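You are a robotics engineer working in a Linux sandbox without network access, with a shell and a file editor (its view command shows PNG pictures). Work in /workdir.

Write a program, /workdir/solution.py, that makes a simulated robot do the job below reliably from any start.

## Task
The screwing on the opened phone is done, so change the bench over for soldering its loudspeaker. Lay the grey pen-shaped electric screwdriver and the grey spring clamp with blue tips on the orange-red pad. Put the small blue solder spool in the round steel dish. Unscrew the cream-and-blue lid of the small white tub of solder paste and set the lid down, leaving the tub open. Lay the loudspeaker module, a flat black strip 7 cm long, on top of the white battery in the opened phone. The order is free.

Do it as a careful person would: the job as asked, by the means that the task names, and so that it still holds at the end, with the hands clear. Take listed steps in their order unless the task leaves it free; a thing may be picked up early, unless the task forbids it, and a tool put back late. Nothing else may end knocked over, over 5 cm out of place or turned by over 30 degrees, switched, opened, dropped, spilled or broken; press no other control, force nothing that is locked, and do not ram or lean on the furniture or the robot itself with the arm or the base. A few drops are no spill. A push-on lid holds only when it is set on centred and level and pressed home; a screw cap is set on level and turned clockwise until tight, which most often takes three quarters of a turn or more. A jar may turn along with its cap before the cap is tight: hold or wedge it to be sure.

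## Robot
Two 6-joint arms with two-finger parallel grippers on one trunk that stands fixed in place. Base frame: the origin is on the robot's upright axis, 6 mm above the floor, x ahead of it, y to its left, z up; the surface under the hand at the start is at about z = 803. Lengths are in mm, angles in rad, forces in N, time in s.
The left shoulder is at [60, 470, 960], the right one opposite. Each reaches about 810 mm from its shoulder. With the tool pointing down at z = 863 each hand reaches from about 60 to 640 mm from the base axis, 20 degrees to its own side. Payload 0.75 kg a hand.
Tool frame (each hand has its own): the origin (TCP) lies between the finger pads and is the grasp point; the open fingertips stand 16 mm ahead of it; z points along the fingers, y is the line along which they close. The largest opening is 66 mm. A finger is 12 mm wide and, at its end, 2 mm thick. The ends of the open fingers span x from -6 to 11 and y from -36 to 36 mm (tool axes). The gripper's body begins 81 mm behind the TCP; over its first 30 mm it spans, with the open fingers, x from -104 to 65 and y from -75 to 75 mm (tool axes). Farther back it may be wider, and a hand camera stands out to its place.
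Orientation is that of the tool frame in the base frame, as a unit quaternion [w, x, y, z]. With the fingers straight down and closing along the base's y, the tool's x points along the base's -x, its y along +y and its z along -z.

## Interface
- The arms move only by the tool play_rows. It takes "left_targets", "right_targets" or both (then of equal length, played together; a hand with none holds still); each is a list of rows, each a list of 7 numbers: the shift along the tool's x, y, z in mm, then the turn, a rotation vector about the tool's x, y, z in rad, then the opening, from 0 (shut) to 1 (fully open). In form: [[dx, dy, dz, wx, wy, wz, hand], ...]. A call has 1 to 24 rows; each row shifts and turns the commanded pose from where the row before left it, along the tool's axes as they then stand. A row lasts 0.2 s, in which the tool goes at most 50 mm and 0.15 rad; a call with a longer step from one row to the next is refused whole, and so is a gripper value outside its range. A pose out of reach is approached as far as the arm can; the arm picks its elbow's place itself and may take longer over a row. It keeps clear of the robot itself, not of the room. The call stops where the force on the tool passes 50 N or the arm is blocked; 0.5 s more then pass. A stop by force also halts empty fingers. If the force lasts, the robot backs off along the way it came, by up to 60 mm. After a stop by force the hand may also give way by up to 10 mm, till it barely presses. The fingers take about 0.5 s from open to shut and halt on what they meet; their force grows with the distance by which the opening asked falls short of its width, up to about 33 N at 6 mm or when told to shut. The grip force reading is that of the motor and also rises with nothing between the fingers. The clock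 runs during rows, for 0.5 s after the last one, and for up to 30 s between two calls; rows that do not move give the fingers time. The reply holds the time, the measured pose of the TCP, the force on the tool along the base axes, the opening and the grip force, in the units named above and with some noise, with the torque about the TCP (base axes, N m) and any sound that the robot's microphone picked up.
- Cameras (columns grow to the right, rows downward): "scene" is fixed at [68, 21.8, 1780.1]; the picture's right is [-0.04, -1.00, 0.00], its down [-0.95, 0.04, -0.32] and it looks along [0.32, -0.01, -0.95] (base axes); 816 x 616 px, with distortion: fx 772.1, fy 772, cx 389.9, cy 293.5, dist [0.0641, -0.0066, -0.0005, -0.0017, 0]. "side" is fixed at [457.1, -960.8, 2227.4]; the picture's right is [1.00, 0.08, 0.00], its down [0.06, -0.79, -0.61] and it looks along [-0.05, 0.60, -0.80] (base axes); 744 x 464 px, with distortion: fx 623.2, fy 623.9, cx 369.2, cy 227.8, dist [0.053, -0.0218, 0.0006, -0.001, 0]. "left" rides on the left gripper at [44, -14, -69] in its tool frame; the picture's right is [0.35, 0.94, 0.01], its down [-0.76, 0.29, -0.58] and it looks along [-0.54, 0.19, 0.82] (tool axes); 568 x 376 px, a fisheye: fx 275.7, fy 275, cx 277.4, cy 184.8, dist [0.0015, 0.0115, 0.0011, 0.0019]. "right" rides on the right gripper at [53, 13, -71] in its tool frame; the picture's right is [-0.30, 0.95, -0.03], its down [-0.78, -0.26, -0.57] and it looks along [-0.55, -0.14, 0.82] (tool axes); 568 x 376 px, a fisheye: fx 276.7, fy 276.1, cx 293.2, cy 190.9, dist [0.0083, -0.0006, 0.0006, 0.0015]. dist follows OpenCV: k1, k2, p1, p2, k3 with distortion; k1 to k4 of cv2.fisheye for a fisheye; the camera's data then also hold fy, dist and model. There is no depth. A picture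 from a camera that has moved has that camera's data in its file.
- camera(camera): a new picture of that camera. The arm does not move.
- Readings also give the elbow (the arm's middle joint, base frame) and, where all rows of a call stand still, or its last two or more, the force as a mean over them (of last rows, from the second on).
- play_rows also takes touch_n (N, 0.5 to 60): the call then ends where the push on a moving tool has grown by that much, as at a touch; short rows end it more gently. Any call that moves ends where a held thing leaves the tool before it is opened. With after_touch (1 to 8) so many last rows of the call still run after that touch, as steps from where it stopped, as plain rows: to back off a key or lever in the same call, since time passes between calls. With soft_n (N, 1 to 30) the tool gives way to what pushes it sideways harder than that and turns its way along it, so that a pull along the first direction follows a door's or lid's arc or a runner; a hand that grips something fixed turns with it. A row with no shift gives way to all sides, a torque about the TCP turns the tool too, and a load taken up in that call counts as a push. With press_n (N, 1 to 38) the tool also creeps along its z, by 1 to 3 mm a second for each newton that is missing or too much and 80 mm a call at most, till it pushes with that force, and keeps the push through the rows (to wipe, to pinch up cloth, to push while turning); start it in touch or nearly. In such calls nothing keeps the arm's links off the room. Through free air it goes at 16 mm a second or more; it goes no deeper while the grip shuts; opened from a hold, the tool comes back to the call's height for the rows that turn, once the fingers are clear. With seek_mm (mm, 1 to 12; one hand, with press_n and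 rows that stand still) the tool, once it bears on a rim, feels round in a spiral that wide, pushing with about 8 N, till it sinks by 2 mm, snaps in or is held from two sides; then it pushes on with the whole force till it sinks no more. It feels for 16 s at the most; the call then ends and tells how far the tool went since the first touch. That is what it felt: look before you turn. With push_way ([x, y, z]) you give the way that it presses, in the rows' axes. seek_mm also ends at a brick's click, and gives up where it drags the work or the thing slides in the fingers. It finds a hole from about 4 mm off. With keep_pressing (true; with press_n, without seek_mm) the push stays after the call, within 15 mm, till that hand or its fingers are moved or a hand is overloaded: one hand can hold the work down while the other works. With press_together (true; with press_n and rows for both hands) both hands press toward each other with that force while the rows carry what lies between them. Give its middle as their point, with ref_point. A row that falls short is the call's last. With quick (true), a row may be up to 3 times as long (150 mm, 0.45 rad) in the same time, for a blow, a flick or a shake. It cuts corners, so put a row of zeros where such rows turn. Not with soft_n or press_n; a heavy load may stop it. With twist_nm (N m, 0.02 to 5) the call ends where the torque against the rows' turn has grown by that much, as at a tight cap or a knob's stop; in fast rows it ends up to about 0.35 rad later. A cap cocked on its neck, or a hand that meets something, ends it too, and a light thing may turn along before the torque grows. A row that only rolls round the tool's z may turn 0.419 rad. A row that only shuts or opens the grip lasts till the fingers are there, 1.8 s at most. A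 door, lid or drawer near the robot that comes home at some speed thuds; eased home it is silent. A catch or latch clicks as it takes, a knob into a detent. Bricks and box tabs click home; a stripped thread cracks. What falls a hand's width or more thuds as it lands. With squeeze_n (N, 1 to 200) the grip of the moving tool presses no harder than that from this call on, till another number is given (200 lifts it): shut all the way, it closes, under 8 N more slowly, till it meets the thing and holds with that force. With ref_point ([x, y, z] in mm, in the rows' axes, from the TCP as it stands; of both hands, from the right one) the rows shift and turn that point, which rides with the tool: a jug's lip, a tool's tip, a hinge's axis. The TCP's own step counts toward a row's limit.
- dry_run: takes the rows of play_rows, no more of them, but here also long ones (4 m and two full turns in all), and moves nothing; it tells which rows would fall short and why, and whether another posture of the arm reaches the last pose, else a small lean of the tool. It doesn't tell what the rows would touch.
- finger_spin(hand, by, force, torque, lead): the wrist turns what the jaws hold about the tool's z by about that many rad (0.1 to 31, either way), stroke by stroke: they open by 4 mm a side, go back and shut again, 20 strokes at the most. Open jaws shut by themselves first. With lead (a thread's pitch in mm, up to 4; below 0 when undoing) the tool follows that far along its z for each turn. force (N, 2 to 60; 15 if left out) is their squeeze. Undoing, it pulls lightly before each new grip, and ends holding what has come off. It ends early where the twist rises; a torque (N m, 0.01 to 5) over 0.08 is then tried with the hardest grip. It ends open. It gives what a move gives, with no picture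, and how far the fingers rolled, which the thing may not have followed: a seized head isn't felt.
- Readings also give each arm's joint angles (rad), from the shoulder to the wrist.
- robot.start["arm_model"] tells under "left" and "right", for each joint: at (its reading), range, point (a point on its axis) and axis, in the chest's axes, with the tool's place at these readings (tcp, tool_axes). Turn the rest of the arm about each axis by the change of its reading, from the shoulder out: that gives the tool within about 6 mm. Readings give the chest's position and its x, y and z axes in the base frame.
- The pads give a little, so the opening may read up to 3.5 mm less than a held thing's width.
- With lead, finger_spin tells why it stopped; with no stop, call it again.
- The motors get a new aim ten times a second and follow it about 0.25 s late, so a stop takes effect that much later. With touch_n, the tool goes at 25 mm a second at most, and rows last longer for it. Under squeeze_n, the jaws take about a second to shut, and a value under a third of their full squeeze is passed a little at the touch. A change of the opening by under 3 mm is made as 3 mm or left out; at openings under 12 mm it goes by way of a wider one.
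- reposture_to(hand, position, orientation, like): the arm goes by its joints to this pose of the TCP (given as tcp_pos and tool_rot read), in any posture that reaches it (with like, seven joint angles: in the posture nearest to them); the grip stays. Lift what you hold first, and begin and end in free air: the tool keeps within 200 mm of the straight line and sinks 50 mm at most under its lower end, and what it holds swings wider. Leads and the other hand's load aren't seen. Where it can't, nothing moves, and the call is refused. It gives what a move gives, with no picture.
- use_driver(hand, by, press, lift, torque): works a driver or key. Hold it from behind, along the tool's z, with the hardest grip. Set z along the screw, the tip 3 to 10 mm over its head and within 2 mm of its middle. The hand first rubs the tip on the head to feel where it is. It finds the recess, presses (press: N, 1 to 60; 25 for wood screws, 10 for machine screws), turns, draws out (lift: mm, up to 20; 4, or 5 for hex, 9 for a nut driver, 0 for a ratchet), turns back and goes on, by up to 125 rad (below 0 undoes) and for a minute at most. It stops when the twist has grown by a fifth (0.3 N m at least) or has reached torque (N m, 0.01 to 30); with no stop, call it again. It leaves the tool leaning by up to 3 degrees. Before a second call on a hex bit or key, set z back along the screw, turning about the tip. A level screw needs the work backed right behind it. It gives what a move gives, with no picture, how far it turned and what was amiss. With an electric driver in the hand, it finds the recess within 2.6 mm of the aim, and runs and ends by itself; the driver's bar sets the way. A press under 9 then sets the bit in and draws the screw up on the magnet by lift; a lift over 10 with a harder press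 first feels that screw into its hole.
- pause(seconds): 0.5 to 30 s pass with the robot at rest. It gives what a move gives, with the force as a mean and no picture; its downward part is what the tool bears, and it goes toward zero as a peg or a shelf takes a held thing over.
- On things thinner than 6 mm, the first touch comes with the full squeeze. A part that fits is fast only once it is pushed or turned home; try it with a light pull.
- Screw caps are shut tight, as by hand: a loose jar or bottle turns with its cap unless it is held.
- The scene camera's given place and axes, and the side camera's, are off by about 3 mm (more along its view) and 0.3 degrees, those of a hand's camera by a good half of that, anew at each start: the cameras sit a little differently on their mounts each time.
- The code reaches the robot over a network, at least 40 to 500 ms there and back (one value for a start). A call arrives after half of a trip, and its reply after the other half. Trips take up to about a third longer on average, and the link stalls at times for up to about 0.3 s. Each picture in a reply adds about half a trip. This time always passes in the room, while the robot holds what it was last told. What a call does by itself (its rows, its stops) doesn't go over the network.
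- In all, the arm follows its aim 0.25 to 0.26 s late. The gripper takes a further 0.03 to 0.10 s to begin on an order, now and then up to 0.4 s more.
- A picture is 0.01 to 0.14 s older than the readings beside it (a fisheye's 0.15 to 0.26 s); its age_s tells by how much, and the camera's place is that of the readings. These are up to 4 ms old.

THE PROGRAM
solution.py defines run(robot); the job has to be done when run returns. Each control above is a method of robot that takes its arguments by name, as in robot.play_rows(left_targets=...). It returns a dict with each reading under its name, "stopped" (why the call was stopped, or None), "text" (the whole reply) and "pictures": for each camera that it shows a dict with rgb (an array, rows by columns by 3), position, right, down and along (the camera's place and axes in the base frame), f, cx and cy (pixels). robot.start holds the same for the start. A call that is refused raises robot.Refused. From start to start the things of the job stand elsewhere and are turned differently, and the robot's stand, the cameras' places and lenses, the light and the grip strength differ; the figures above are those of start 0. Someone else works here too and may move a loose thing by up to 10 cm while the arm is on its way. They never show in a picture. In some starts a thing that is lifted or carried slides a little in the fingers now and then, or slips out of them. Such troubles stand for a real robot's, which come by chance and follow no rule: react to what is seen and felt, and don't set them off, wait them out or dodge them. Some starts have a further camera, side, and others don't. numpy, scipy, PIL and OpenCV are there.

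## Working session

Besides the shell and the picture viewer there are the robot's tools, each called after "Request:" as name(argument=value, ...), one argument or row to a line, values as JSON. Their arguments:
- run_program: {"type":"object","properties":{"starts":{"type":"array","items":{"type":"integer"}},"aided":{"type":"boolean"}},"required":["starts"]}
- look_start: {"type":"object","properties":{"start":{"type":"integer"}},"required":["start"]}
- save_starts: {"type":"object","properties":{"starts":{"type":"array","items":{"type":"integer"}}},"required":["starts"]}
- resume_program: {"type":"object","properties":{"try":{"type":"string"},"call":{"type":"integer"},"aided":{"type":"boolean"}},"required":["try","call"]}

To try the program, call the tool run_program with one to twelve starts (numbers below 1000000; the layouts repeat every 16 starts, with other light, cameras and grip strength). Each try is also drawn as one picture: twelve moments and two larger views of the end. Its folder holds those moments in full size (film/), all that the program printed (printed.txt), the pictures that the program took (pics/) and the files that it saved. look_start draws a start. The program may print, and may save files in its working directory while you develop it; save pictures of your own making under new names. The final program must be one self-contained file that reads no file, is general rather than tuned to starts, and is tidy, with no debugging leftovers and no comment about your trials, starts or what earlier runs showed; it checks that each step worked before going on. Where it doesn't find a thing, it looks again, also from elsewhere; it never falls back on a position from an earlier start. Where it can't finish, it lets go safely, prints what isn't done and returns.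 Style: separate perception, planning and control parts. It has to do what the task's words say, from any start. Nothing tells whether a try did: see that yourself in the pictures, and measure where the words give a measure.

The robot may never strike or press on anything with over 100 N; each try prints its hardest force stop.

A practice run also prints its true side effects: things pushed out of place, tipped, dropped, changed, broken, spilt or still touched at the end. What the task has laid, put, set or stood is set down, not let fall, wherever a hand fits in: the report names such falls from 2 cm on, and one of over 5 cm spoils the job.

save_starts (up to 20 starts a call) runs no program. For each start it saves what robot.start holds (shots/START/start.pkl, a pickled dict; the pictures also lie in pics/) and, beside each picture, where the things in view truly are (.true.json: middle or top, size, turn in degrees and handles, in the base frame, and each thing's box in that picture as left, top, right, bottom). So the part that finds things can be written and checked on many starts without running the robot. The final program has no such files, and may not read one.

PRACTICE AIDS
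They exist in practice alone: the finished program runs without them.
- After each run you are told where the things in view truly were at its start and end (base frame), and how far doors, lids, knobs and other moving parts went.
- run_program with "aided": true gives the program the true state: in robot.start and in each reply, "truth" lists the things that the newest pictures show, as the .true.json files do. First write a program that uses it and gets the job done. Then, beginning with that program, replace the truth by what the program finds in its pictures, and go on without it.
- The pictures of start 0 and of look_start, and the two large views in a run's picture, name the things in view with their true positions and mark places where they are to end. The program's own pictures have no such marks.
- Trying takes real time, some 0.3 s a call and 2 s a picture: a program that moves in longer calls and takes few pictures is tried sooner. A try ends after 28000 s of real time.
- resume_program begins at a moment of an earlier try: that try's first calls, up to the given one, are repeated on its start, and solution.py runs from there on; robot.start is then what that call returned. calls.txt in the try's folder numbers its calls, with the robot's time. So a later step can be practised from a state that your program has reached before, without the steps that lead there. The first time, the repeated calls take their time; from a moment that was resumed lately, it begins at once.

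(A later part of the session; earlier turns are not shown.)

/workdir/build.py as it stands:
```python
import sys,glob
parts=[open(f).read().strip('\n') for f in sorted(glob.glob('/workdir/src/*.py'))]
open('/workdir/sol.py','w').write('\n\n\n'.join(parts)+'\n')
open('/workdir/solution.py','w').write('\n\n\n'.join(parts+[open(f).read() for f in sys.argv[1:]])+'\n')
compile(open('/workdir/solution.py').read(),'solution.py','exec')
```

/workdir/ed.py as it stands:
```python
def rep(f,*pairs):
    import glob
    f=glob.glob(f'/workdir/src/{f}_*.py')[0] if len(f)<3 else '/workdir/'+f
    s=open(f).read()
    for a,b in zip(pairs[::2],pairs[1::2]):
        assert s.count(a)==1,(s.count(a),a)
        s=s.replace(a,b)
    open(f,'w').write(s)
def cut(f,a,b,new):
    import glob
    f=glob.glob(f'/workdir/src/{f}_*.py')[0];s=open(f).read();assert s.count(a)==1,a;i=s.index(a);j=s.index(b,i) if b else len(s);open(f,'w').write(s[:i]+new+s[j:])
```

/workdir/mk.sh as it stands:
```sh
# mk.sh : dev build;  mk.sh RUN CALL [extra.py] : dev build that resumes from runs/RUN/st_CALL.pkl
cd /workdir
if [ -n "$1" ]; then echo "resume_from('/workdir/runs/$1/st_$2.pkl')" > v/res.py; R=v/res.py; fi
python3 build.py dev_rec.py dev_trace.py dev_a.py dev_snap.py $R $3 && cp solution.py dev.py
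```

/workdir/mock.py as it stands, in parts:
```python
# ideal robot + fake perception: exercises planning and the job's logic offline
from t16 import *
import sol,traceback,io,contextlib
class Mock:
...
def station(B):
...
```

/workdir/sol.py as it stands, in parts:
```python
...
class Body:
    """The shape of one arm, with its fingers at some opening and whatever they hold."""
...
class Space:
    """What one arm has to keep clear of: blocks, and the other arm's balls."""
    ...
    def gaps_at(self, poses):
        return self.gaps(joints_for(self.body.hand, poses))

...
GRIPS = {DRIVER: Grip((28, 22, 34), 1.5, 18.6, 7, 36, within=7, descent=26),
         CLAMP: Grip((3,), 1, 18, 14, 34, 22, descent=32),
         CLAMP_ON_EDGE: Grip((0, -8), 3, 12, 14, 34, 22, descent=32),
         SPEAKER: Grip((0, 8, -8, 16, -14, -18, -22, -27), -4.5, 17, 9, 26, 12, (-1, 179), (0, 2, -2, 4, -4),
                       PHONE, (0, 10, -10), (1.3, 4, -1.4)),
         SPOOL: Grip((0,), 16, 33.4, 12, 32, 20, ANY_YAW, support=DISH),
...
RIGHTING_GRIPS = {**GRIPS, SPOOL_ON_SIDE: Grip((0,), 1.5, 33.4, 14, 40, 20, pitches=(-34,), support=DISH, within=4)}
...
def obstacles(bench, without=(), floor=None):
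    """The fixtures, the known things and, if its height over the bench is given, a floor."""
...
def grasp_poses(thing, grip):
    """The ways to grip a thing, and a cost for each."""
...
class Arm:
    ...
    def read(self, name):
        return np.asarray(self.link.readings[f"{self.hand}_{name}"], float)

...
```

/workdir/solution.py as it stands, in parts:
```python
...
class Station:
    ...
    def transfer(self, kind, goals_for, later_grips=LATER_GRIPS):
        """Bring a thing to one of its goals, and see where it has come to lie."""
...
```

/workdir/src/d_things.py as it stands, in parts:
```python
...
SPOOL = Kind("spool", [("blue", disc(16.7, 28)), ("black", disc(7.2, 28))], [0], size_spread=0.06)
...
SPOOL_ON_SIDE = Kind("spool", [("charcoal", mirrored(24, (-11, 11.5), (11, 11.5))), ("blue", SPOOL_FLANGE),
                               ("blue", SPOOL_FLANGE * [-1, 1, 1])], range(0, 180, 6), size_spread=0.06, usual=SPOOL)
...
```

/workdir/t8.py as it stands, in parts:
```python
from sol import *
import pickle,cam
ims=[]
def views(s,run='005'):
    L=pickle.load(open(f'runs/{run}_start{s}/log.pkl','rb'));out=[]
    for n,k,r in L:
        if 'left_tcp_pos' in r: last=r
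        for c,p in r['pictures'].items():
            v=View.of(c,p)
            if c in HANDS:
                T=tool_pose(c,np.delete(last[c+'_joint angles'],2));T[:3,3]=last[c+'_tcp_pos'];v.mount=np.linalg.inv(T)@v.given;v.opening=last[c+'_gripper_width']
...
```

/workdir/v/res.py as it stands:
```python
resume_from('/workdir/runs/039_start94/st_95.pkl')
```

```bash
cd /workdir && export OMP_NUM_THREADS=1 OPENBLAS_NUM_THREADS=1 && cat t35.py | head -8 | cut -c1-300; python3 - <<'E'
s=open('mock.py').read()
s=s.replace("from t16 import *\n","""from sol import *
import sol,pickle,time,sys,glob
cv2.setNumThreads(1)
class _Un(pickle.Unpickler):
    def persistent_load(s,p): return getattr(sol,p[1]) if p[0]=='K' else None
def snapshot(path): return _Un(open(path,'rb')).load()
def load(s):
    f=min(glob.glob(f'runs/03[3479]_start{s}/st_*.pkl')+glob.glob(f'runs/0[5-9]?_start{s}/st_*.pkl'),key=lambda f:int(f.split('_')[-1][:-4]));return snapshot(f)['bench']
S=list(range(79,100))
""")
open('mock2.py','w').write(s)
E
timeout 560 python3 mock2.py 2>&1 | cut -c1-260
```

```text
import os,sys;os.chdir('/workdir/v');sys.path.insert(0,'/workdir')
from dev import *
import dev,cam,glob
class _R: log=[0]
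dev.REC=_R
def st(r,k):
    f=sorted(glob.glob(f'/workdir/runs/{r}/st_*.pkl'),key=lambda p:int(p.split('st_')[-1][:-4]));return unsnap(f[k])
if __name__=='__main__':
82: 0s 4s 3s 3s 3s 57 691 17 11 ('left', -13, -1, 4, 99) spoo(64,30,34) scre(112,41,28) clam(52,47,49) tub(32,45,87) lid(47,56,48) open(25,32,27) loud(40,27,23)
79: 0s 3s 2s 12s 1s 57 700 18 11 ('left', -13, -1, 4, 78) spoo(45,27,28) scre(115,41,32) clam(54,47,44) tub(35,45,99) lid(61,56,63) open(30,37,49) loud(57,28,28)
83: 0s 4s 3s 3s 1s 57 687 67 12 ('left', -15, -1, 4, 57) spoo(58,32,31) scre(124,42,32) clam(62,48,48) tub(46,44,94) lid(41,55,51) open(47,33,33) loud(62,27,28)
84: 0s 3s 2s 2s 2s 58 656 65 14 ('right', -18, -1, 4, 70) spoo(45,31,39) scre(121,42,31) clam(66,48,49) tub(47,45,75) lid(46,57,50) open(49,32,16) loud(59,30,26)
80: 0s 5s 6s 2s 11s 57 769 68 8 ('left', -15, -1, 4, 78) spoo(59,32,24) scre(126,42,31) clam(61,48,86) tub(51,44,114) lid(42,55,46) open(52,33,49) loud(23,43,82)
81: 0s 4s 2s 2s 4s 57 683 18 11 ('left', -14, -1, 4, 59) spoo(76,30,28) scre(119,41,31) clam(48,47,50) tub(49,45,75) lid(36,57,56) open(51,32,16) loud(58,31,30)
85: 1s 6s 7s 2s 12s 57 700 98 11 ('left', -15, -1, 4, 69) spoo(19,36,43) scre(119,42,31) clam(59,48,73) tub(46,45,73) lid(46,57,44) open(49,31,14) loud(24,38,73)
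88: 1s 4s 2s 2s 1s 57 630 13 11 ('left', -14, -1, 4, 72) spoo(49,33,41) scre(118,42,34) clam(46,48,50) tub(68,44,76) lid(82,55,20) open(68,31,16) loud(56,30,28)
86: 0s 3s 2s 2s 7s 58 712 26 8 ('right', -24, -11, 4, 138) spoo(50,28,36) scre(104,40,32) clam(45,46,42) tub(36,45,73) lid(43,55,40) open(36,31,13) loud(21,35,66)
89: 1s 5s 3s 3s 5s 57 705 52 11 ('left', -13, -1, 4, 93) spoo(56,33,36) scre(112,40,28) clam(52,46,48) tub(48,45,76) lid(37,56,62) open(50,32,16) loud(57,25,24)
87: 1s 5s 3s 3s 1s 57 668 13 10 ('left', -16, 9, 4, 112) spoo(50,33,36) scre(109,40,28) clam(52,46,45) tub(24,45,86) lid(43,55,47) open(33,33,28) loud(54,25,28)
90: 0s 4s 3s 3s 1s 57 682 74 12 ('left', -14, -1, 4, 63) spoo(47,32,27) scre(124,42,30) clam(59,48,47) tub(48,45,93) lid(51,56,51) open(40,33,35) loud(63,26,28)
91: 1s 5s 4s 2s 3s 57 660 48 11 ('left', -20, 9, 4, 115) spoo(35,39,38) scre(111,40,27) clam(54,46,45) tub(46,45,75) lid(46,56,44) open(48,32,15) loud(47,31,26)
94: 0s 4s 3s 2s 2s 57 662 17 11 ('left', -17, -1, 4, 78) spoo(40,30,32) scre(110,41,29) clam(52,47,44) tub(41,45,76) lid(40,56,43) open(44,32,16) loud(53,25,28)
92: 1s 3s 2s 2s 13s 57 673 76 11 ('left', -14, -1, 4, 73) spoo(32,41,44) scre(127,42,31) clam(67,48,50) tub(53,45,75) lid(47,57,44) open(56,32,15) loud(20,39,76)
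95: 0s 4s 2s 2s 8s 57 665 14 11 ('left', -13, -1, 4, 75) spoo(40,27,28) scre(111,41,27) clam(52,47,48) tub(39,45,70) lid(54,56,57) open(31,32,19) loud(55,30,28)
93: 1s 7s 6s 2s 1s 57 664 65 11 ('left', -14, -1, 4, 56) spoo(26,41,43) scre(122,42,30) clam(59,48,72) tub(45,45,78) lid(49,57,46) open(45,32,19) loud(61,26,29)
96: 0s 5s 5s 4s 1s 57 735 71 9 ('left', -8, -1, 4, 69) spoo(54,32,24) scre(120,42,32) clam(56,48,76) tub(43,45,115) lid(38,57,47) open(35,33,50) loud(59,26,31)
97: 0s 4s 2s 2s 4s 57 684 21 12 ('left', -14, -1, 4, 64) spoo(78,30,28) scre(119,41,31) clam(47,47,50) tub(49,45,75) lid(37,56,56) open(51,32,16) loud(56,30,33)
98: 0s 3s 3s 2s 3s 57 673 17 11 ('left', -13, -1, 4, 98) spoo(65,30,33) scre(115,41,27) clam(48,47,49) tub(48,45,86) lid(50,56,48) open(43,33,27) loud(43,27,23)
99: 0s 4s 3s 4s 1s 57 680 62 11 ('left', -14, -1, 4, 62) spoo(62,32,31) scre(128,42,30) clam(57,48,51) tub(45,45,95) lid(46,57,50) open(45,33,33) loud(66,27,28)
```

```bash
cd /workdir && export OMP_NUM_THREADS=1 OPENBLAS_NUM_THREADS=1 && cat > t72.py <<'E'
from mock2 import *
np.set_printoptions(precision=0,suppress=True,linewidth=170)
D=snapshot('runs/047_start57/st_71.pkl');B=D['bench'];sp=B.things[SPOOL];print(sp.kind is SPOOL_ON_SIDE,sp.place,np.degrees(sp.yaw),[k.name for k in B.things])
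body=Body('left',D['arms']['left'].camera)
top=np.array([.4,-.9,0])
for name,g in (('right',RIGHTING_GRIPS[SPOOL_ON_SIDE]),('f2f',GRIPS[SPOOL_ON_SIDE]),('rim',replace(RIGHTING_GRIPS[SPOOL_ON_SIDE],pitches=(0,20,-20),height=10))):
    G,c=grasp_poses(sp,g);S=Space(replace(body,opening=sp.scale*g.width+g.spare),obstacles(B,[SPOOL]))
    print(name);print(S.gaps_at(G)[:,[0,3,10,11,12,13,14,15]])
E
python3 t72.py; grep -n "SPOOL" src/d_things.py
```

```text
True [348. 210. 728.] 111.09797510939238 ['microscope', 'pad', 'phone', 'dish', 'tub', 'screwdriver', 'clamp', 'loudspeaker', 'spool']
right
[[ 74. 147. 157.  11.  24. 239. 420. 127.]
 [109.  -1.  34.  36.  14.  82. 268.  40.]]
f2f
[[ 53.  84. 130.  17.  -2. 201. 380. 109.]
 [ 86.  84. 133.  15.  -2. 203. 385. 111.]
 [ 24.  83. 127.  18.  -2. 199. 373. 107.]
 [112.  87. 135.  15.  -2. 205. 389. 112.]
 [  7.  86. 123.  20.  -2. 197. 367. 102.]
 [138.  93. 136.  14.  -2. 206. 393. 113.]
 [104.  83. 131.  17.  -2. 200. 375. 109.]
 [ 85.  86. 127.  18.  -2. 197. 368. 107.]
 [124.  83. 134.  15.  -2. 203. 382. 111.]
 [ 71.  92. 123.  20.  -2. 195. 362. 103.]
 [141.  83. 135.  15.  -2. 204. 386. 112.]
 [ 58. 100. 114.  20.  -2. 194. 356.  98.]
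 [ 49.  83. 130.  18.  -2. 200. 378. 108.]
 [ 82.  83. 133.  17.  -2. 202. 384. 110.]
 [ 19.  83. 126.  20.  -2. 198. 372. 106.]
 [108.  86. 134.  16.  -2. 204. 388. 111.]
 [  2.  87. 122.  22.  -2. 197. 366. 102.]
 [134.  92. 135.  15.  -2. 205. 391. 112.]
 [100.  83. 130.  18.  -2. 199. 373. 108.]
 [ 81.  87. 126.  20.  -2. 198. 366. 106.]
 [119.  83. 133.  17.  -2. 202. 380. 110.]
 [ 66.  94. 122.  22.  -2. 196. 360. 102.]
 [136.  83. 134.  16.  -2. 203. 385. 111.]
 [ 53. 103. 114.  22.  -1. 195. 355.  98.]
 [ 57.  83. 131.  15.  -2. 201. 381. 110.]
 [ 90.  84. 134.  14.  -1. 204. 387. 112.]
 [ 28.  83. 128.  17.  -2. 199. 375. 108.]
 [117.  88. 136.  14.  -1. 206. 391. 113.]
 [ 12.  85. 124.  18.  -2. 196. 369. 103.]
 [142.  95. 138.  13.  -1. 207. 394. 114.]
 [109.  83. 131.  15.  -2. 200. 376. 110.]
 [ 90.  85. 128.  17.  -2. 197. 369. 108.]
 [129.  83. 134.  14.  -1. 203. 383. 112.]
 [ 75.  90. 124.  18.  -2. 195. 363. 103.]
 [146.  84. 137.  14.  -1. 205. 388. 113.]
 [ 63.  98. 115.  19.  -2. 193. 357.  98.]]
rim
[[   94.    88.   140.    30.    20.   203.   386.   122.]
 [  106.    48.   106.    35.    17.   168.   354.    92.]
 [-1000. -1000. -1000. -1000. -1000. -1000. -1000. -1000.]
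 [   88.    30.   129.    30.    20.   172.   339.   122.]
 [-1000. -1000. -1000. -1000. -1000. -1000. -1000. -1000.]
 [  101.    16.    78.    35.    17.   118.   292.    83.]]
123:SPOOL = Kind("spool", [("blue", disc(16.7, 28)), ("black", disc(7.2, 28))], [0], size_spread=0.06)
124:SPOOL_FLANGE = mirrored(24, (11, 15), (15, 15))
125:SPOOL_ON_SIDE = Kind("spool", [("charcoal", mirrored(24, (-11, 11.5), (11, 11.5))), ("blue", SPOOL_FLANGE),
126:                               ("blue", SPOOL_FLANGE * [-1, 1, 1])], range(0, 180, 6), size_spread=0.06, usual=SPOOL)
```

```bash
cd /workdir && export OMP_NUM_THREADS=1 OPENBLAS_NUM_THREADS=1 && python3 - <<'E'
from ed import rep
rep('f','''# Points beyond a thing's outline''','''RIM_GRIPS = {**GRIPS, SPOOL_ON_SIDE: replace(RIGHTING_GRIPS[SPOOL_ON_SIDE], height=5, pitches=(0,))}
# Points beyond a thing's outline''')
rep('i','''    if view:
        with suppress(NoRoom):
            return station.transfer(SPOOL, partial(righting_goals, top), RIGHTING_GRIPS)
    station.transfer(SPOOL, partial(rightable_goals, top))
''','''    if view:
        with suppress(NoRoom):
            return station.transfer(SPOOL, partial(righting_goals, top), RIGHTING_GRIPS)
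    with suppress(NoRoom):
        return station.transfer(SPOOL, partial(rightable_goals, top))
    station.transfer(SPOOL, partial(rightable_goals, top), RIM_GRIPS)
''')
E
sh mk.sh 047_start57 71; sed -n 69,73p runs/047_start57/calls.txt
```

```text
69 222.7 s play_rows
70 228.2 s play_rows
71 228.4 s camera
72 235.2 s camera
73 239.4 s play_rows
```

Request:
resume_program(
  try="047_start57",
  call=71,
)

```text
start 57: the program ran to its end; ended at 697 s after 177 calls; force stops 0; side effects: none; picture: runs/050_start57/film.png
truly, at the start (base frame, mm): electric screwdriver middle [430.0, -87.0, 737.0], turned -76.0 degrees; heat pad middle [542.0, -8.0, 742.0], turned -84.0 degrees; solder spool middle [344.0, 109.0, 741.0], turned 122.0 degrees; parts dish top [348.0, 295.0, 730.0], turned -88.0 degrees; solder paste tub middle [363.0, 181.0, 736.0], turned -91.0 degrees; loudspeaker module middle [382.0, 72.0, 730.0], turned 6.0 degrees; phone battery middle [367.0, -15.0, 735.0], turned -80.0 degrees; spring clamp middle [380.0, -226.0, 733.0], turned 4.0 degrees; focus knob middle [519.0, 126.0, 1043.0], turned to -0.0 degrees (shut -150.0, open 150.0); microscope head middle [448.0, 82.0, 1043.0], slid to -0.0 (shut -19.0, open 19.0); red test probe middle [409.0, 69.0, 928.0], turned 96.0 degrees; flat screwdriver middle [441.0, 291.0, 752.0], turned -80.0 degrees; sprung jaw middle [446.0, 246.0, 740.0], slid to -0.0 (shut 0.0, open 14.0); board holder middle [472.0, 248.0, 737.0], turned 4.0 degrees; blank card middle [436.0, 274.0, 728.0], turned -84.0 degrees; hex bolt middle [428.0, 187.0, 734.0], turned -76.0 degrees
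truly, at the end (base frame, mm): electric screwdriver middle [540.0, -8.0, 752.0], turned -131.0 degrees; heat pad middle [542.0, -8.0, 742.0], turned -84.0 degrees; solder spool middle [353.0, 290.0, 745.0], turned -147.0 degrees; parts dish top [346.0, 290.0, 730.0], turned -89.0 degrees; solder paste tub middle [365.0, 176.0, 736.0], turned -94.0 degrees; loudspeaker module middle [364.0, -15.0, 739.0], turned 68.0 degrees; phone battery middle [369.0, -16.0, 735.0], turned -80.0 degrees; spring clamp middle [567.0, -41.0, 748.0], turned -120.0 degrees; spray trigger middle [402.0, -405.0, 739.0], turned to -0.0 degrees (shut 0.0, open 22.0); alcohol sprayer middle [411.0, -364.0, 743.0], turned 8.0 degrees; parts dish middle [346.0, 290.0, 738.0], turned -89.0 degrees; long driver bit middle [372.0, -316.0, 730.0], turned -30.0 degrees; cotton bud middle [391.0, -305.0, 730.0], turned -21.0 degrees; 9 V battery middle [525.0, -516.0, 751.0], turned -119.0 degrees; pliers arm middle [510.0, -443.0, 732.0], turned to -0.0 degrees (shut 0.0, open 28.0); orange pliers middle [504.0, -435.0, 731.0], turned 2.0 degrees
truly, parts that move: focus knob turns from -150 (shut) to 150 (open) degrees: -0 at the start, -0 to -0 on the way, -0 at the end; microscope head slides from -19 (shut) to 19 (open) mm: -0 at the start, -0 to -0 on the way, -0 at the end; sprung jaw slides from 0 (shut) to 14 (open) mm: -0 at the start, -0 to -0 on the way, -0 at the end; tighten button slides from 0 (shut) to 1 (open) mm: -0 at the start, -0 to -0 on the way, -0 at the end; loosen button slides from 0 (shut) to 1 (open) mm: -0 at the start, -0 to -0 on the way, -0 at the end; spray trigger turns from 0 (shut) to 22 (open) degrees: -0 at the start, -0 to -0 on the way, -0 at the end;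 pliers arm turns from 0 (shut) to 28 (open) degrees: -0 at the start, -0 to -0 on the way, -0 at the end; clamp arm turns from 0 (shut) to 26 (open) degrees: -0 at the start, -0 to -0 on the way, -0 at the end
The bench is changed over.
```

```bash
cd /workdir && export OMP_NUM_THREADS=1 OPENBLAS_NUM_THREADS=1 && sh mk.sh && cp -r src src_051
```

```text
(no output)
```

Request:
run_program(
  starts=[116,148,149,150,151,152,153,154,155,156,157,158],
)

```text
start 116: the program ran to its end; ended at 516 s after 187 calls; force stops 0; side effects: none; picture: runs/051_start116/film.png
truly, at the start (base frame, mm): electric screwdriver middle [376.0, -187.0, 807.0], turned -88.0 degrees; heat pad middle [516.0, -127.0, 813.0], turned -96.0 degrees; solder spool middle [357.0, 62.0, 811.0], turned 37.0 degrees; parts dish top [344.0, 256.0, 800.0], turned -89.0 degrees; solder paste tub middle [352.0, 113.0, 806.0], turned -82.0 degrees; loudspeaker module middle [361.0, -4.0, 799.0], turned -6.0 degrees; phone battery middle [324.0, -94.0, 805.0], turned -92.0 degrees; spring clamp middle [302.0, -323.0, 804.0], turned -8.0 degrees; red test probe middle [390.0, -12.0, 1020.0], turned 97.0 degrees; loosen button middle [377.0, -200.0, 817.0], slid to -0.0 (shut 0.0, open 1.0); tighten button middle [376.0, -183.0, 817.0], slid to -0.0 (shut 0.0, open 1.0); heat-shrink sleeve middle [451.0, -210.0, 819.0], turned -135.0 degrees; microscope head middle [434.0, -8.0, 1147.0], slid to -0.0 (shut -21.0, open 21.0); screwdriver bit middle [373.0, -102.0, 808.0], turned to 0.0 degrees (shut 0.0, open 360.0); lint-free wipe middle [312.0, -265.0, 800.0], its own corners [[271.0, -229.0, 798.0], [269.0, -300.0, 798.0], [354.0, -301.0, 798.0], [355.0, -234.0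, 798.0]], 100% lying open; padded envelope middle [326.0, -128.0, 799.0], turned -107.0 degrees
truly, at the end (base frame, mm): electric screwdriver middle [508.0, -130.0, 824.0], turned -141.0 degrees; heat pad middle [516.0, -127.0, 813.0], turned -96.0 degrees; solder spool middle [336.0, 256.0, 815.0], turned 60.0 degrees; parts dish top [344.0, 256.0, 800.0], turned -89.0 degrees; solder paste tub middle [354.0, 113.0, 806.0], turned -81.0 degrees; loudspeaker module middle [325.0, -94.0, 809.0], turned -86.0 degrees; phone battery middle [325.0, -96.0, 805.0], turned -92.0 degrees; spring clamp middle [533.0, -163.0, 820.0], turned 40.0 degrees; alcohol sprayer middle [288.0, -483.0, 812.0], turned -2.0 degrees; spray trigger middle [269.0, -526.0, 808.0], turned to -0.0 degrees (shut 0.0, open 22.0); cotton bud middle [272.0, -465.0, 799.0], turned -64.0 degrees; white cable middle [378.0, -453.0, 803.0]; long driver bit middle [255.0, -417.0, 799.0], turned -46.0 degrees; yellow toothbrush middle [367.0, -402.0, 803.0], turned -14.0 degrees; needle probe middle [388.0, -370.0, 803.0], turned -10.0 degrees; orange pliers middle [376.0, -582.0, 802.0], turned -10.0 degrees
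truly, parts that move: loosen button slides from 0 (shut) to 1 (open) mm: -0 at the start, -0 to -0 on the way, -0 at the end; tighten button slides from 0 (shut) to 1 (open) mm: -0 at the start, -0 to -0 on the way, -0 at the end; microscope head slides from -21 (shut) to 21 (open) mm: -0 at the start, -0 to -0 on the way, -0 at the end; screwdriver bit turns from 0 (shut) to 360 (open) degrees: 0 at the start, 0 to 0 on the way, 0 at the end; spray trigger turns from 0 (shut) to 22 (open) degrees: -0 at the start, -0 to -0 on the way, -0 at the end; sprung jaw slides from 0 (shut) to 15 (open) mm: -0 at the start, -0 to -0 on the way, -0 at the end; clamp arm turns from 0 (shut) to 26 (open) degrees: -0 at the start, -0 to -0 on the way, -0 at the end; tweezers leg turns from 0 (shut) to 4 (open) degrees: -0 at the start, -0 to -0 on the way, -0 at the end
The bench is changed over.

start 148: the program ran to its end; ended at 499 s after 186 calls; force stops 0; side effects: none; picture: runs/051_start148/film.png
truly, at the start (base frame, mm): electric screwdriver middle [376.0, -187.0, 807.0], turned -88.0 degrees; heat pad middle [516.0, -127.0, 813.0], turned -96.0 degrees; solder spool middle [357.0, 62.0, 811.0], turned 37.0 degrees; parts dish top [344.0, 256.0, 800.0], turned -89.0 degrees; solder paste tub middle [352.0, 113.0, 806.0], turned -82.0 degrees; loudspeaker module middle [361.0, -4.0, 799.0], turned -6.0 degrees; phone battery middle [324.0, -94.0, 805.0], turned -92.0 degrees; spring clamp middle [302.0, -323.0, 804.0], turned -8.0 degrees; red test probe middle [390.0, -12.0, 1020.0], turned 96.0 degrees; heat-shrink sleeve middle [451.0, -210.0, 819.0], turned -135.0 degrees; loosen button middle [377.0, -200.0, 817.0], slid to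 -0.0 (shut 0.0, open 1.0); tighten button middle [376.0, -183.0, 817.0], slid to -0.0 (shut 0.0, open 1.0); microscope head middle [434.0, -8.0, 1147.0], slid to -0.0 (shut -21.0, open 21.0); tub lid middle [352.0, 113.0, 818.0], turned -43.0 degrees; small USB connector middle [373.0, -316.0, 801.0], turned 96.0 degrees; stock tag middle [460.0, -306.0, 798.0], turned -96.0 degrees
truly, at the end (base frame, mm): electric screwdriver middle [532.0, -132.0, 822.0], turned -131.0 degrees; heat pad middle [516.0, -127.0, 813.0], turned -96.0 degrees; solder spool middle [333.0, 254.0, 815.0], turned 76.0 degrees; parts dish top [343.0, 256.0, 800.0], turned -90.0 degrees; solder paste tub middle [351.0, 111.0, 806.0], turned -83.0 degrees; loudspeaker module middle [323.0, -92.0, 809.0], turned -92.0 degrees; phone battery middle [322.0, -95.0, 805.0], turned -92.0 degrees; spring clamp middle [485.0, -122.0, 821.0], turned -130.0 degrees; alcohol sprayer middle [288.0, -483.0, 812.0], turned -2.0 degrees; spray trigger middle [269.0, -526.0, 808.0], turned to -0.0 degrees (shut 0.0, open 22.0); cotton bud middle [272.0, -465.0, 799.0], turned -64.0 degrees; white cable middle [378.0, -452.0, 803.0]; long driver bit middle [255.0, -417.0, 799.0], turned -46.0 degrees; yellow toothbrush middle [367.0, -402.0, 803.0], turned -14.0 degrees; needle probe middle [388.0, -370.0, 803.0], turned -10.0 degrees; white toothbrush middle [404.0, -396.0, 804.0], turned -14.0 degrees
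truly, parts that move: loosen button slides from 0 (shut) to 1 (open) mm: -0 at the start, -0 to -0 on the way, -0 at the end; tighten button slides from 0 (shut) to 1 (open) mm: -0 at the start, -0 to -0 on the way, -0 at the end; microscope head slides from -21 (shut) to 21 (open) mm: -0 at the start, -0 to -0 on the way, -0 at the end; spray trigger turns from 0 (shut) to 22 (open) degrees: -0 at the start, -0 to -0 on the way, -0 at the end; sprung jaw slides from 0 (shut) to 15 (open) mm: -0 at the start, -0 to -0 on the way, -0 at the end; screwdriver bit turns from 0 (shut) to 360 (open) degrees: 0 at the start, 0 to 0 on the way, 0 at the end; clamp arm turns from 0 (shut) to 26 (open) degrees: -0 at the start, -0 to -0 on the way, -0 at the end; tweezers leg turns from 0 (shut) to 4 (open) degrees: -0 at the start, -0 to -0 on the way, -0 at the end
The bench is changed over.

start 149: the program ran to its end; ended at 587 s after 196 calls; force stops 0; side effects: none; picture: runs/051_start149/film.png
truly, at the start (base frame, mm): electric screwdriver middle [445.0, -96.0, 822.0], turned -78.0 degrees; heat pad middle [574.0, -9.0, 828.0], turned -85.0 degrees; solder spool middle [328.0, 130.0, 826.0], turned -9.0 degrees; parts dish top [332.0, 344.0, 814.0], turned -102.0 degrees; solder paste tub middle [375.0, 194.0, 821.0], turned -98.0 degrees; loudspeaker module middle [396.0, 84.0, 814.0], turned 5.0 degrees; phone battery middle [376.0, -12.0, 820.0], turned -81.0 degrees; spring clamp middle [391.0, -248.0, 818.0], turned 0.0 degrees; red test probe middle [426.0, 81.0, 1038.0], turned 110.0 degrees; microscope head middle [470.0, 94.0, 1167.0], slid to -0.0 (shut -21.0, open 21.0); focus knob middle [551.0, 142.0, 1167.0], turned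 to -0.0 degrees (shut -150.0, open 150.0); opened phone middle [379.0, -26.0, 820.0], turned -81.0 degrees; padded envelope middle [385.0, -46.0, 813.0], turned -96.0 degrees; screwdriver bit middle [427.0, -11.0, 823.0], turned to 0.0 degrees (shut 0.0, open 360.0); tighten button middle [445.0, -92.0, 832.0], slid to -0.0 (shut 0.0, open 1.0); loosen button middle [449.0, -109.0, 832.0], slid to -0.0 (shut 0.0, open 1.0)
truly, at the end (base frame, mm): electric screwdriver middle [567.0, -13.0, 839.0], turned -131.0 degrees; heat pad middle [574.0, -9.0, 828.0], turned -85.0 degrees; solder spool middle [334.0, 354.0, 830.0], turned 2.0 degrees; parts dish top [334.0, 345.0, 814.0], turned -103.0 degrees; solder paste tub middle [375.0, 195.0, 821.0], turned -99.0 degrees; loudspeaker module middle [378.0, -14.0, 824.0], turned -76.0 degrees; phone battery middle [378.0, -14.0, 820.0], turned -81.0 degrees; spring clamp middle [604.0, -47.0, 835.0], turned -132.0 degrees; spray trigger middle [390.0, -461.0, 824.0], turned to -0.0 degrees (shut 0.0, open 22.0); alcohol sprayer middle [387.0, -414.0, 829.0], turned 24.0 degrees; parts dish middle [334.0, 345.0, 823.0], turned -103.0 degrees; cotton bud middle [395.0, -340.0, 814.0], turned -23.0 degrees; thin rubber ring middle [360.0, -284.0, 813.0], turned -85.0 degrees; orange pliers middle [520.0, -489.0, 816.0], turned 1.0 degrees; pliers arm middle [527.0, -500.0, 817.0], turned to -0.0 degrees (shut 0.0, open 28.0); blank card middle [463.0, 310.0, 812.0], turned -85.0 degrees
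truly, parts that move: microscope head slides from -21 (shut) to 21 (open) mm: -0 at the start, -0 to -0 on the way, -0 at the end; focus knob turns from -150 (shut) to 150 (open) degrees: -0 at the start, -0 to -0 on the way, -0 at the end; screwdriver bit turns from 0 (shut) to 360 (open) degrees: 0 at the start, 0 to 0 on the way, 0 at the end; tighten button slides from 0 (shut) to 1 (open) mm: -0 at the start, -0 to -0 on the way, -0 at the end; loosen button slides from 0 (shut) to 1 (open) mm: -0 at the start, -0 to -0 on the way, -0 at the end; spray trigger turns from 0 (shut) to 22 (open) degrees: -0 at the start, -0 to -0 on the way, -0 at the end; pliers arm turns from 0 (shut) to 28 (open) degrees: -0 at the start, -0 to -0 on the way, -0 at the end; sprung jaw slides from 0 (shut) to 15 (open) mm: -0 at the start, -0 to -0 on the way, -0 at the end
The bench is changed over.

start 150: the program ran to its end; ended at 495 s after 192 calls; force stops 0; side effects: none; picture: runs/051_start150/film.png
truly, at the start (base frame, mm): electric screwdriver middle [383.0, -176.0, 706.0], turned -89.0 degrees; heat pad middle [508.0, -125.0, 712.0], turned -97.0 degrees; solder spool middle [357.0, 57.0, 709.0], turned 78.0 degrees; parts dish top [376.0, 227.0, 699.0], turned -88.0 degrees; solder paste tub middle [348.0, 104.0, 706.0], turned -110.0 degrees; loudspeaker module middle [373.0, -14.0, 699.0], turned -7.0 degrees; phone battery middle [339.0, -93.0, 704.0], turned -93.0 degrees; spring clamp middle [307.0, -291.0, 703.0], turned -11.0 degrees; red test probe middle [398.0, -22.0, 893.0], turned 89.0 degrees; microscope head middle [438.0, -19.0, 1006.0], slid to -0.0 (shut -19.0, open 19.0); focus knob middle [515.0, 8.0, 1006.0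], turned to -0.0 degrees (shut -150.0, open 150.0); tub lid middle [348.0, 104.0, 715.0], turned -66.0 degrees; flat screwdriver middle [477.0, 182.0, 721.0], turned -93.0 degrees; hex bolt middle [409.0, 99.0, 703.0], turned -38.0 degrees; wire offcut middle [411.0, 162.0, 698.0], turned -171.0 degrees; sprung jaw middle [473.0, 138.0, 709.0], slid to -0.0 (shut 0.0, open 14.0)
truly, at the end (base frame, mm): electric screwdriver middle [540.0, -122.0, 719.0], turned -120.0 degrees; heat pad middle [508.0, -125.0, 712.0], turned -97.0 degrees; solder spool middle [366.0, 222.0, 713.0], turned 111.0 degrees; parts dish top [374.0, 224.0, 699.0], turned -89.0 degrees; solder paste tub middle [349.0, 100.0, 706.0], turned -108.0 degrees; loudspeaker module middle [338.0, -92.0, 708.0], turned -87.0 degrees; phone battery middle [341.0, -92.0, 704.0], turned -93.0 degrees; spring clamp middle [480.0, -135.0, 719.0], turned 61.0 degrees; alcohol sprayer middle [289.0, -442.0, 712.0], turned 8.0 degrees; spray trigger middle [279.0, -482.0, 708.0], turned to -0.0 degrees (shut 0.0, open 22.0); orange pliers middle [378.0, -524.0, 701.0], turned -11.0 degrees; pliers arm middle [381.0, -533.0, 701.0], turned to -0.0 degrees (shut 0.0, open 28.0); cotton bud middle [298.0, -375.0, 699.0], turned -34.0 degrees; white cable middle [405.0, -413.0, 702.0]; yellow toothbrush middle [373.0, -364.0, 702.0], turned -15.0 degrees; 9 V battery middle [399.0, -616.0, 720.0], turned -114.0 degrees
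truly, parts that move: microscope head slides from -19 (shut) to 19 (open) mm: -0 at the start, -0 to -0 on the way, -0 at the end; focus knob turns from -150 (shut) to 150 (open) degrees: -0 at the start, -0 to -0 on the way, -0 at the end; sprung jaw slides from 0 (shut) to 14 (open) mm: -0 at the start, -0 to -0 on the way, -0 at the end; tighten button slides from 0 (shut) to 1 (open) mm: -0 at the start, -0 to -0 on the way, -0 at the end; loosen button slides from 0 (shut) to 1 (open) mm: -0 at the start, -0 to -0 on the way, -0 at the end; screwdriver bit turns from 0 (shut) to 360 (open) degrees: 0 at the start, 0 to 0 on the way, 0 at the end; spray trigger turns from 0 (shut) to 22 (open) degrees: -0 at the start, -0 to -0 on the way, -0 at the end; pliers arm turns from 0 (shut) to 28 (open) degrees: -0 at the start, -0 to -0 on the way, -0 at the end
The bench is changed over.

start 151: the program ran to its end; ended at 587 s after 197 calls; force stops 0; side effects: none; picture: runs/051_start151/film.png
truly, at the start (base frame, mm): electric screwdriver middle [388.0, -50.0, 717.0], turned -76.0 degrees; heat pad middle [499.0, 28.0, 723.0], turned -84.0 degrees; solder spool middle [322.0, 142.0, 721.0], turned -167.0 degrees; parts dish top [297.0, 327.0, 711.0], turned -81.0 degrees; solder paste tub middle [304.0, 203.0, 717.0], turned -95.0 degrees; loudspeaker module middle [342.0, 107.0, 710.0], turned 6.0 degrees; phone battery middle [326.0, 21.0, 715.0], turned -80.0 degrees; spring clamp middle [339.0, -182.0, 714.0], turned 2.0 degrees; red test probe middle [368.0, 104.0, 907.0], turned 108.0 degrees; focus knob middle [477.0, 161.0, 1020.0], turned to -0.0 degrees (shut -150.0, open 150.0); microscope head middle [406.0, 116.0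, 1020.0], slid to -0.0 (shut -19.0, open 19.0); flat screwdriver middle [400.0, 323.0, 732.0], turned -80.0 degrees; sprung jaw middle [405.0, 279.0, 720.0], slid to -0.0 (shut 0.0, open 14.0); hex bolt middle [360.0, 240.0, 714.0], turned -73.0 degrees; board holder middle [431.0, 281.0, 717.0], turned 3.0 degrees; blank card middle [396.0, 306.0, 709.0], turned -84.0 degrees
truly, at the end (base frame, mm): electric screwdriver middle [499.0, 30.0, 732.0], turned -129.0 degrees; heat pad middle [500.0, 28.0, 723.0], turned -84.0 degrees; solder spool middle [301.0, 317.0, 725.0], turned -144.0 degrees; parts dish top [299.0, 325.0, 711.0], turned -81.0 degrees; solder paste tub middle [309.0, 204.0, 717.0], turned -95.0 degrees; loudspeaker module middle [323.0, 18.0, 719.0], turned 106.0 degrees; phone battery middle [325.0, 22.0, 715.0], turned -80.0 degrees; spring clamp middle [527.0, -4.0, 728.0], turned -120.0 degrees; spray trigger middle [360.0, -365.0, 719.0], turned to -0.0 degrees (shut 0.0, open 22.0); parts dish middle [299.0, 325.0, 718.0], turned -81.0 degrees; alcohol sprayer middle [369.0, -324.0, 724.0], turned 8.0 degrees; tub lid middle [372.0, 352.0, 710.0], turned -105.0 degrees; 9 V battery middle [491.0, -471.0, 731.0], turned -69.0 degrees; pliers arm middle [467.0, -403.0, 712.0], turned to -0.0 degrees (shut 0.0, open 28.0); button middle [501.0, -619.0, 759.0], slid to -0.0 (shut 0.0, open 1.0); orange pliers middle [461.0, -394.0, 712.0], turned 2.0 degrees
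truly, parts that move: focus knob turns from -150 (shut) to 150 (open) degrees: -0 at the start, -0 to -0 on the way, -0 at the end; microscope head slides from -19 (shut) to 19 (open) mm: -0 at the start, -0 to -0 on the way, -0 at the end; sprung jaw slides from 0 (shut) to 14 (open) mm: -0 at the start, -0 to -0 on the way, -0 at the end; tighten button slides from 0 (shut) to 1 (open) mm: -0 at the start, -0 to -0 on the way, -0 at the end; loosen button slides from 0 (shut) to 1 (open) mm: -0 at the start, -0 to -0 on the way, -0 at the end; screwdriver bit turns from 0 (shut) to 360 (open) degrees: 0 at the start, 0 to 0 on the way, 0 at the end; spray trigger turns from 0 (shut) to 22 (open) degrees: -0 at the start, -0 to -0 on the way, -0 at the end; pliers arm turns from 0 (shut) to 28 (open) degrees: -0 at the start, -0 to -0 on the way, -0 at the end
The bench is changed over.

start 152: the program ran to its end; ended at 495 s after 186 calls; force stops 0; side effects: none; picture: runs/051_start152/film.png
truly, at the start (base frame, mm): electric screwdriver middle [336.0, -86.0, 804.0], turned -84.0 degrees; heat pad middle [469.0, -18.0, 810.0], turned -92.0 degrees; solder spool middle [273.0, 141.0, 809.0], turned 73.0 degrees; parts dish top [293.0, 355.0, 797.0], turned -92.0 degrees; solder paste tub middle [295.0, 211.0, 803.0], turned -81.0 degrees; loudspeaker module middle [309.0, 92.0, 796.0], turned -2.0 degrees; phone battery middle [278.0, 0.0, 802.0], turned -88.0 degrees; spring clamp middle [262.0, -223.0, 801.0], turned -6.0 degrees; focus knob middle [465.0, 131.0, 1138.0], turned to -0.0 degrees (shut -150.0, open 150.0); red test probe middle [337.0, 86.0, 1013.0], turned 93.0 degrees; tighten button middle [336.0, -83.0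, 814.0], slid to -0.0 (shut 0.0, open 1.0); loosen button middle [338.0, -99.0, 813.0], slid to -0.0 (shut 0.0, open 1.0); microscope head middle [381.0, 93.0, 1138.0], slid to -0.0 (shut -21.0, open 21.0); heat-shrink sleeve middle [411.0, -104.0, 815.0], turned -131.0 degrees; screwdriver bit middle [327.0, -3.0, 805.0], turned to 0.0 degrees (shut 0.0, open 360.0); opened phone middle [279.0, -13.0, 802.0], turned -88.0 degrees
truly, at the end (base frame, mm): electric screwdriver middle [467.0, -4.0, 820.0], turned -139.0 degrees; heat pad middle [469.0, -18.0, 810.0], turned -92.0 degrees; solder spool middle [282.0, 348.0, 813.0], turned 102.0 degrees; parts dish top [291.0, 354.0, 797.0], turned -93.0 degrees; solder paste tub middle [297.0, 210.0, 803.0], turned -82.0 degrees; loudspeaker module middle [277.0, 1.0, 806.0], turned 92.0 degrees; phone battery middle [280.0, 1.0, 802.0], turned -88.0 degrees; spring clamp middle [483.0, -42.0, 817.0], turned 39.0 degrees; spray trigger middle [257.0, -426.0, 806.0], turned to -0.0 degrees (shut 0.0, open 22.0); pliers arm middle [368.0, -484.0, 799.0], turned to 0.0 degrees (shut 0.0, open 28.0); orange pliers middle [363.0, -474.0, 798.0], turned -6.0 degrees; alcohol sprayer middle [273.0, -383.0, 811.0], turned 0.0 degrees; 9 V battery middle [386.0, -577.0, 819.0], turned -118.0 degrees; parts dish middle [291.0, 354.0, 805.0], turned -93.0 degrees; long driver bit middle [239.0, -326.0, 796.0], turned -38.0 degrees; cotton bud middle [260.0, -317.0, 796.0], turned -29.0 degrees
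truly, parts that move: focus knob turns from -150 (shut) to 150 (open) degrees: -0 at the start, -0 to -0 on the way, -0 at the end; tighten button slides from 0 (shut) to 1 (open) mm: -0 at the start, -0 to -0 on the way, -0 at the end; loosen button slides from 0 (shut) to 1 (open) mm: -0 at the start, -0 to -0 on the way, -0 at the end; microscope head slides from -21 (shut) to 21 (open) mm: -0 at the start, -0 to -0 on the way, -0 at the end; screwdriver bit turns from 0 (shut) to 360 (open) degrees: 0 at the start, 0 to 0 on the way, -0 at the end; spray trigger turns from 0 (shut) to 22 (open) degrees: -0 at the start, -0 to -0 on the way, -0 at the end; pliers arm turns from 0 (shut) to 28 (open) degrees: 0 at the start, 0 to 0 on the way, 0 at the end; sprung jaw slides from 0 (shut) to 16 (open) mm: -0 at the start, -0 to -0 on the way, -0 at the end
The bench is changed over.

start 153: the program ran to its end; ended at 106 s after 36 calls; force stops 0; side effects: none; picture: runs/051_start153/film.png
truly, at the start (base frame, mm): electric screwdriver middle [430.0, -87.0, 737.0], turned -76.0 degrees; heat pad middle [542.0, -8.0, 742.0], turned -84.0 degrees; solder spool middle [344.0, 109.0, 741.0], turned 122.0 degrees; parts dish top [348.0, 295.0, 730.0], turned -88.0 degrees; solder paste tub middle [363.0, 181.0, 736.0], turned -91.0 degrees; loudspeaker module middle [382.0, 72.0, 730.0], turned 6.0 degrees; phone battery middle [367.0, -15.0, 735.0], turned -80.0 degrees; spring clamp middle [380.0, -226.0, 733.0], turned 4.0 degrees; red test probe middle [409.0, 69.0, 928.0], turned 96.0 degrees; microscope head middle [448.0, 82.0, 1043.0], slid to -0.0 (shut -19.0, open 19.0); focus knob middle [519.0, 126.0, 1043.0], turned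 to -0.0 degrees (shut -150.0, open 150.0); tighten button middle [430.0, -84.0, 746.0], slid to -0.0 (shut 0.0, open 1.0); loosen button middle [433.0, -98.0, 745.0], slid to -0.0 (shut 0.0, open 1.0); tub lid middle [363.0, 181.0, 746.0], turned -91.0 degrees; opened phone middle [369.0, -27.0, 735.0], turned -80.0 degrees; padded envelope middle [375.0, -44.0, 729.0], turned -95.0 degrees
truly, at the end (base frame, mm): electric screwdriver middle [430.0, -87.0, 737.0], turned -76.0 degrees; heat pad middle [542.0, -8.0, 742.0], turned -84.0 degrees; solder spool middle [344.0, 109.0, 741.0], turned 122.0 degrees; parts dish top [348.0, 295.0, 730.0], turned -88.0 degrees; solder paste tub middle [363.0, 181.0, 736.0], turned -91.0 degrees; loudspeaker module middle [382.0, 72.0, 730.0], turned 6.0 degrees; phone battery middle [367.0, -15.0, 735.0], turned -80.0 degrees; spring clamp middle [380.0, -226.0, 733.0], turned 4.0 degrees; opened phone middle [369.0, -27.0, 735.0], turned -80.0 degrees; screwdriver bit middle [411.0, -12.0, 737.0], turned to -0.0 degrees (shut 0.0, open 360.0); padded envelope middle [375.0, -44.0, 729.0], turned -95.0 degrees; tighten button middle [430.0, -84.0, 746.0], slid to -0.0 (shut 0.0, open 1.0); phone screw middle [353.0, -100.0, 735.0], turned -80.0 degrees; loosen button middle [433.0, -98.0, 745.0], slid to -0.0 (shut 0.0, open 1.0); sim tray middle [439.0, 48.0, 738.0], turned 25.0 degrees; red test probe middle [409.0, 69.0, 928.0], turned 96.0 degrees
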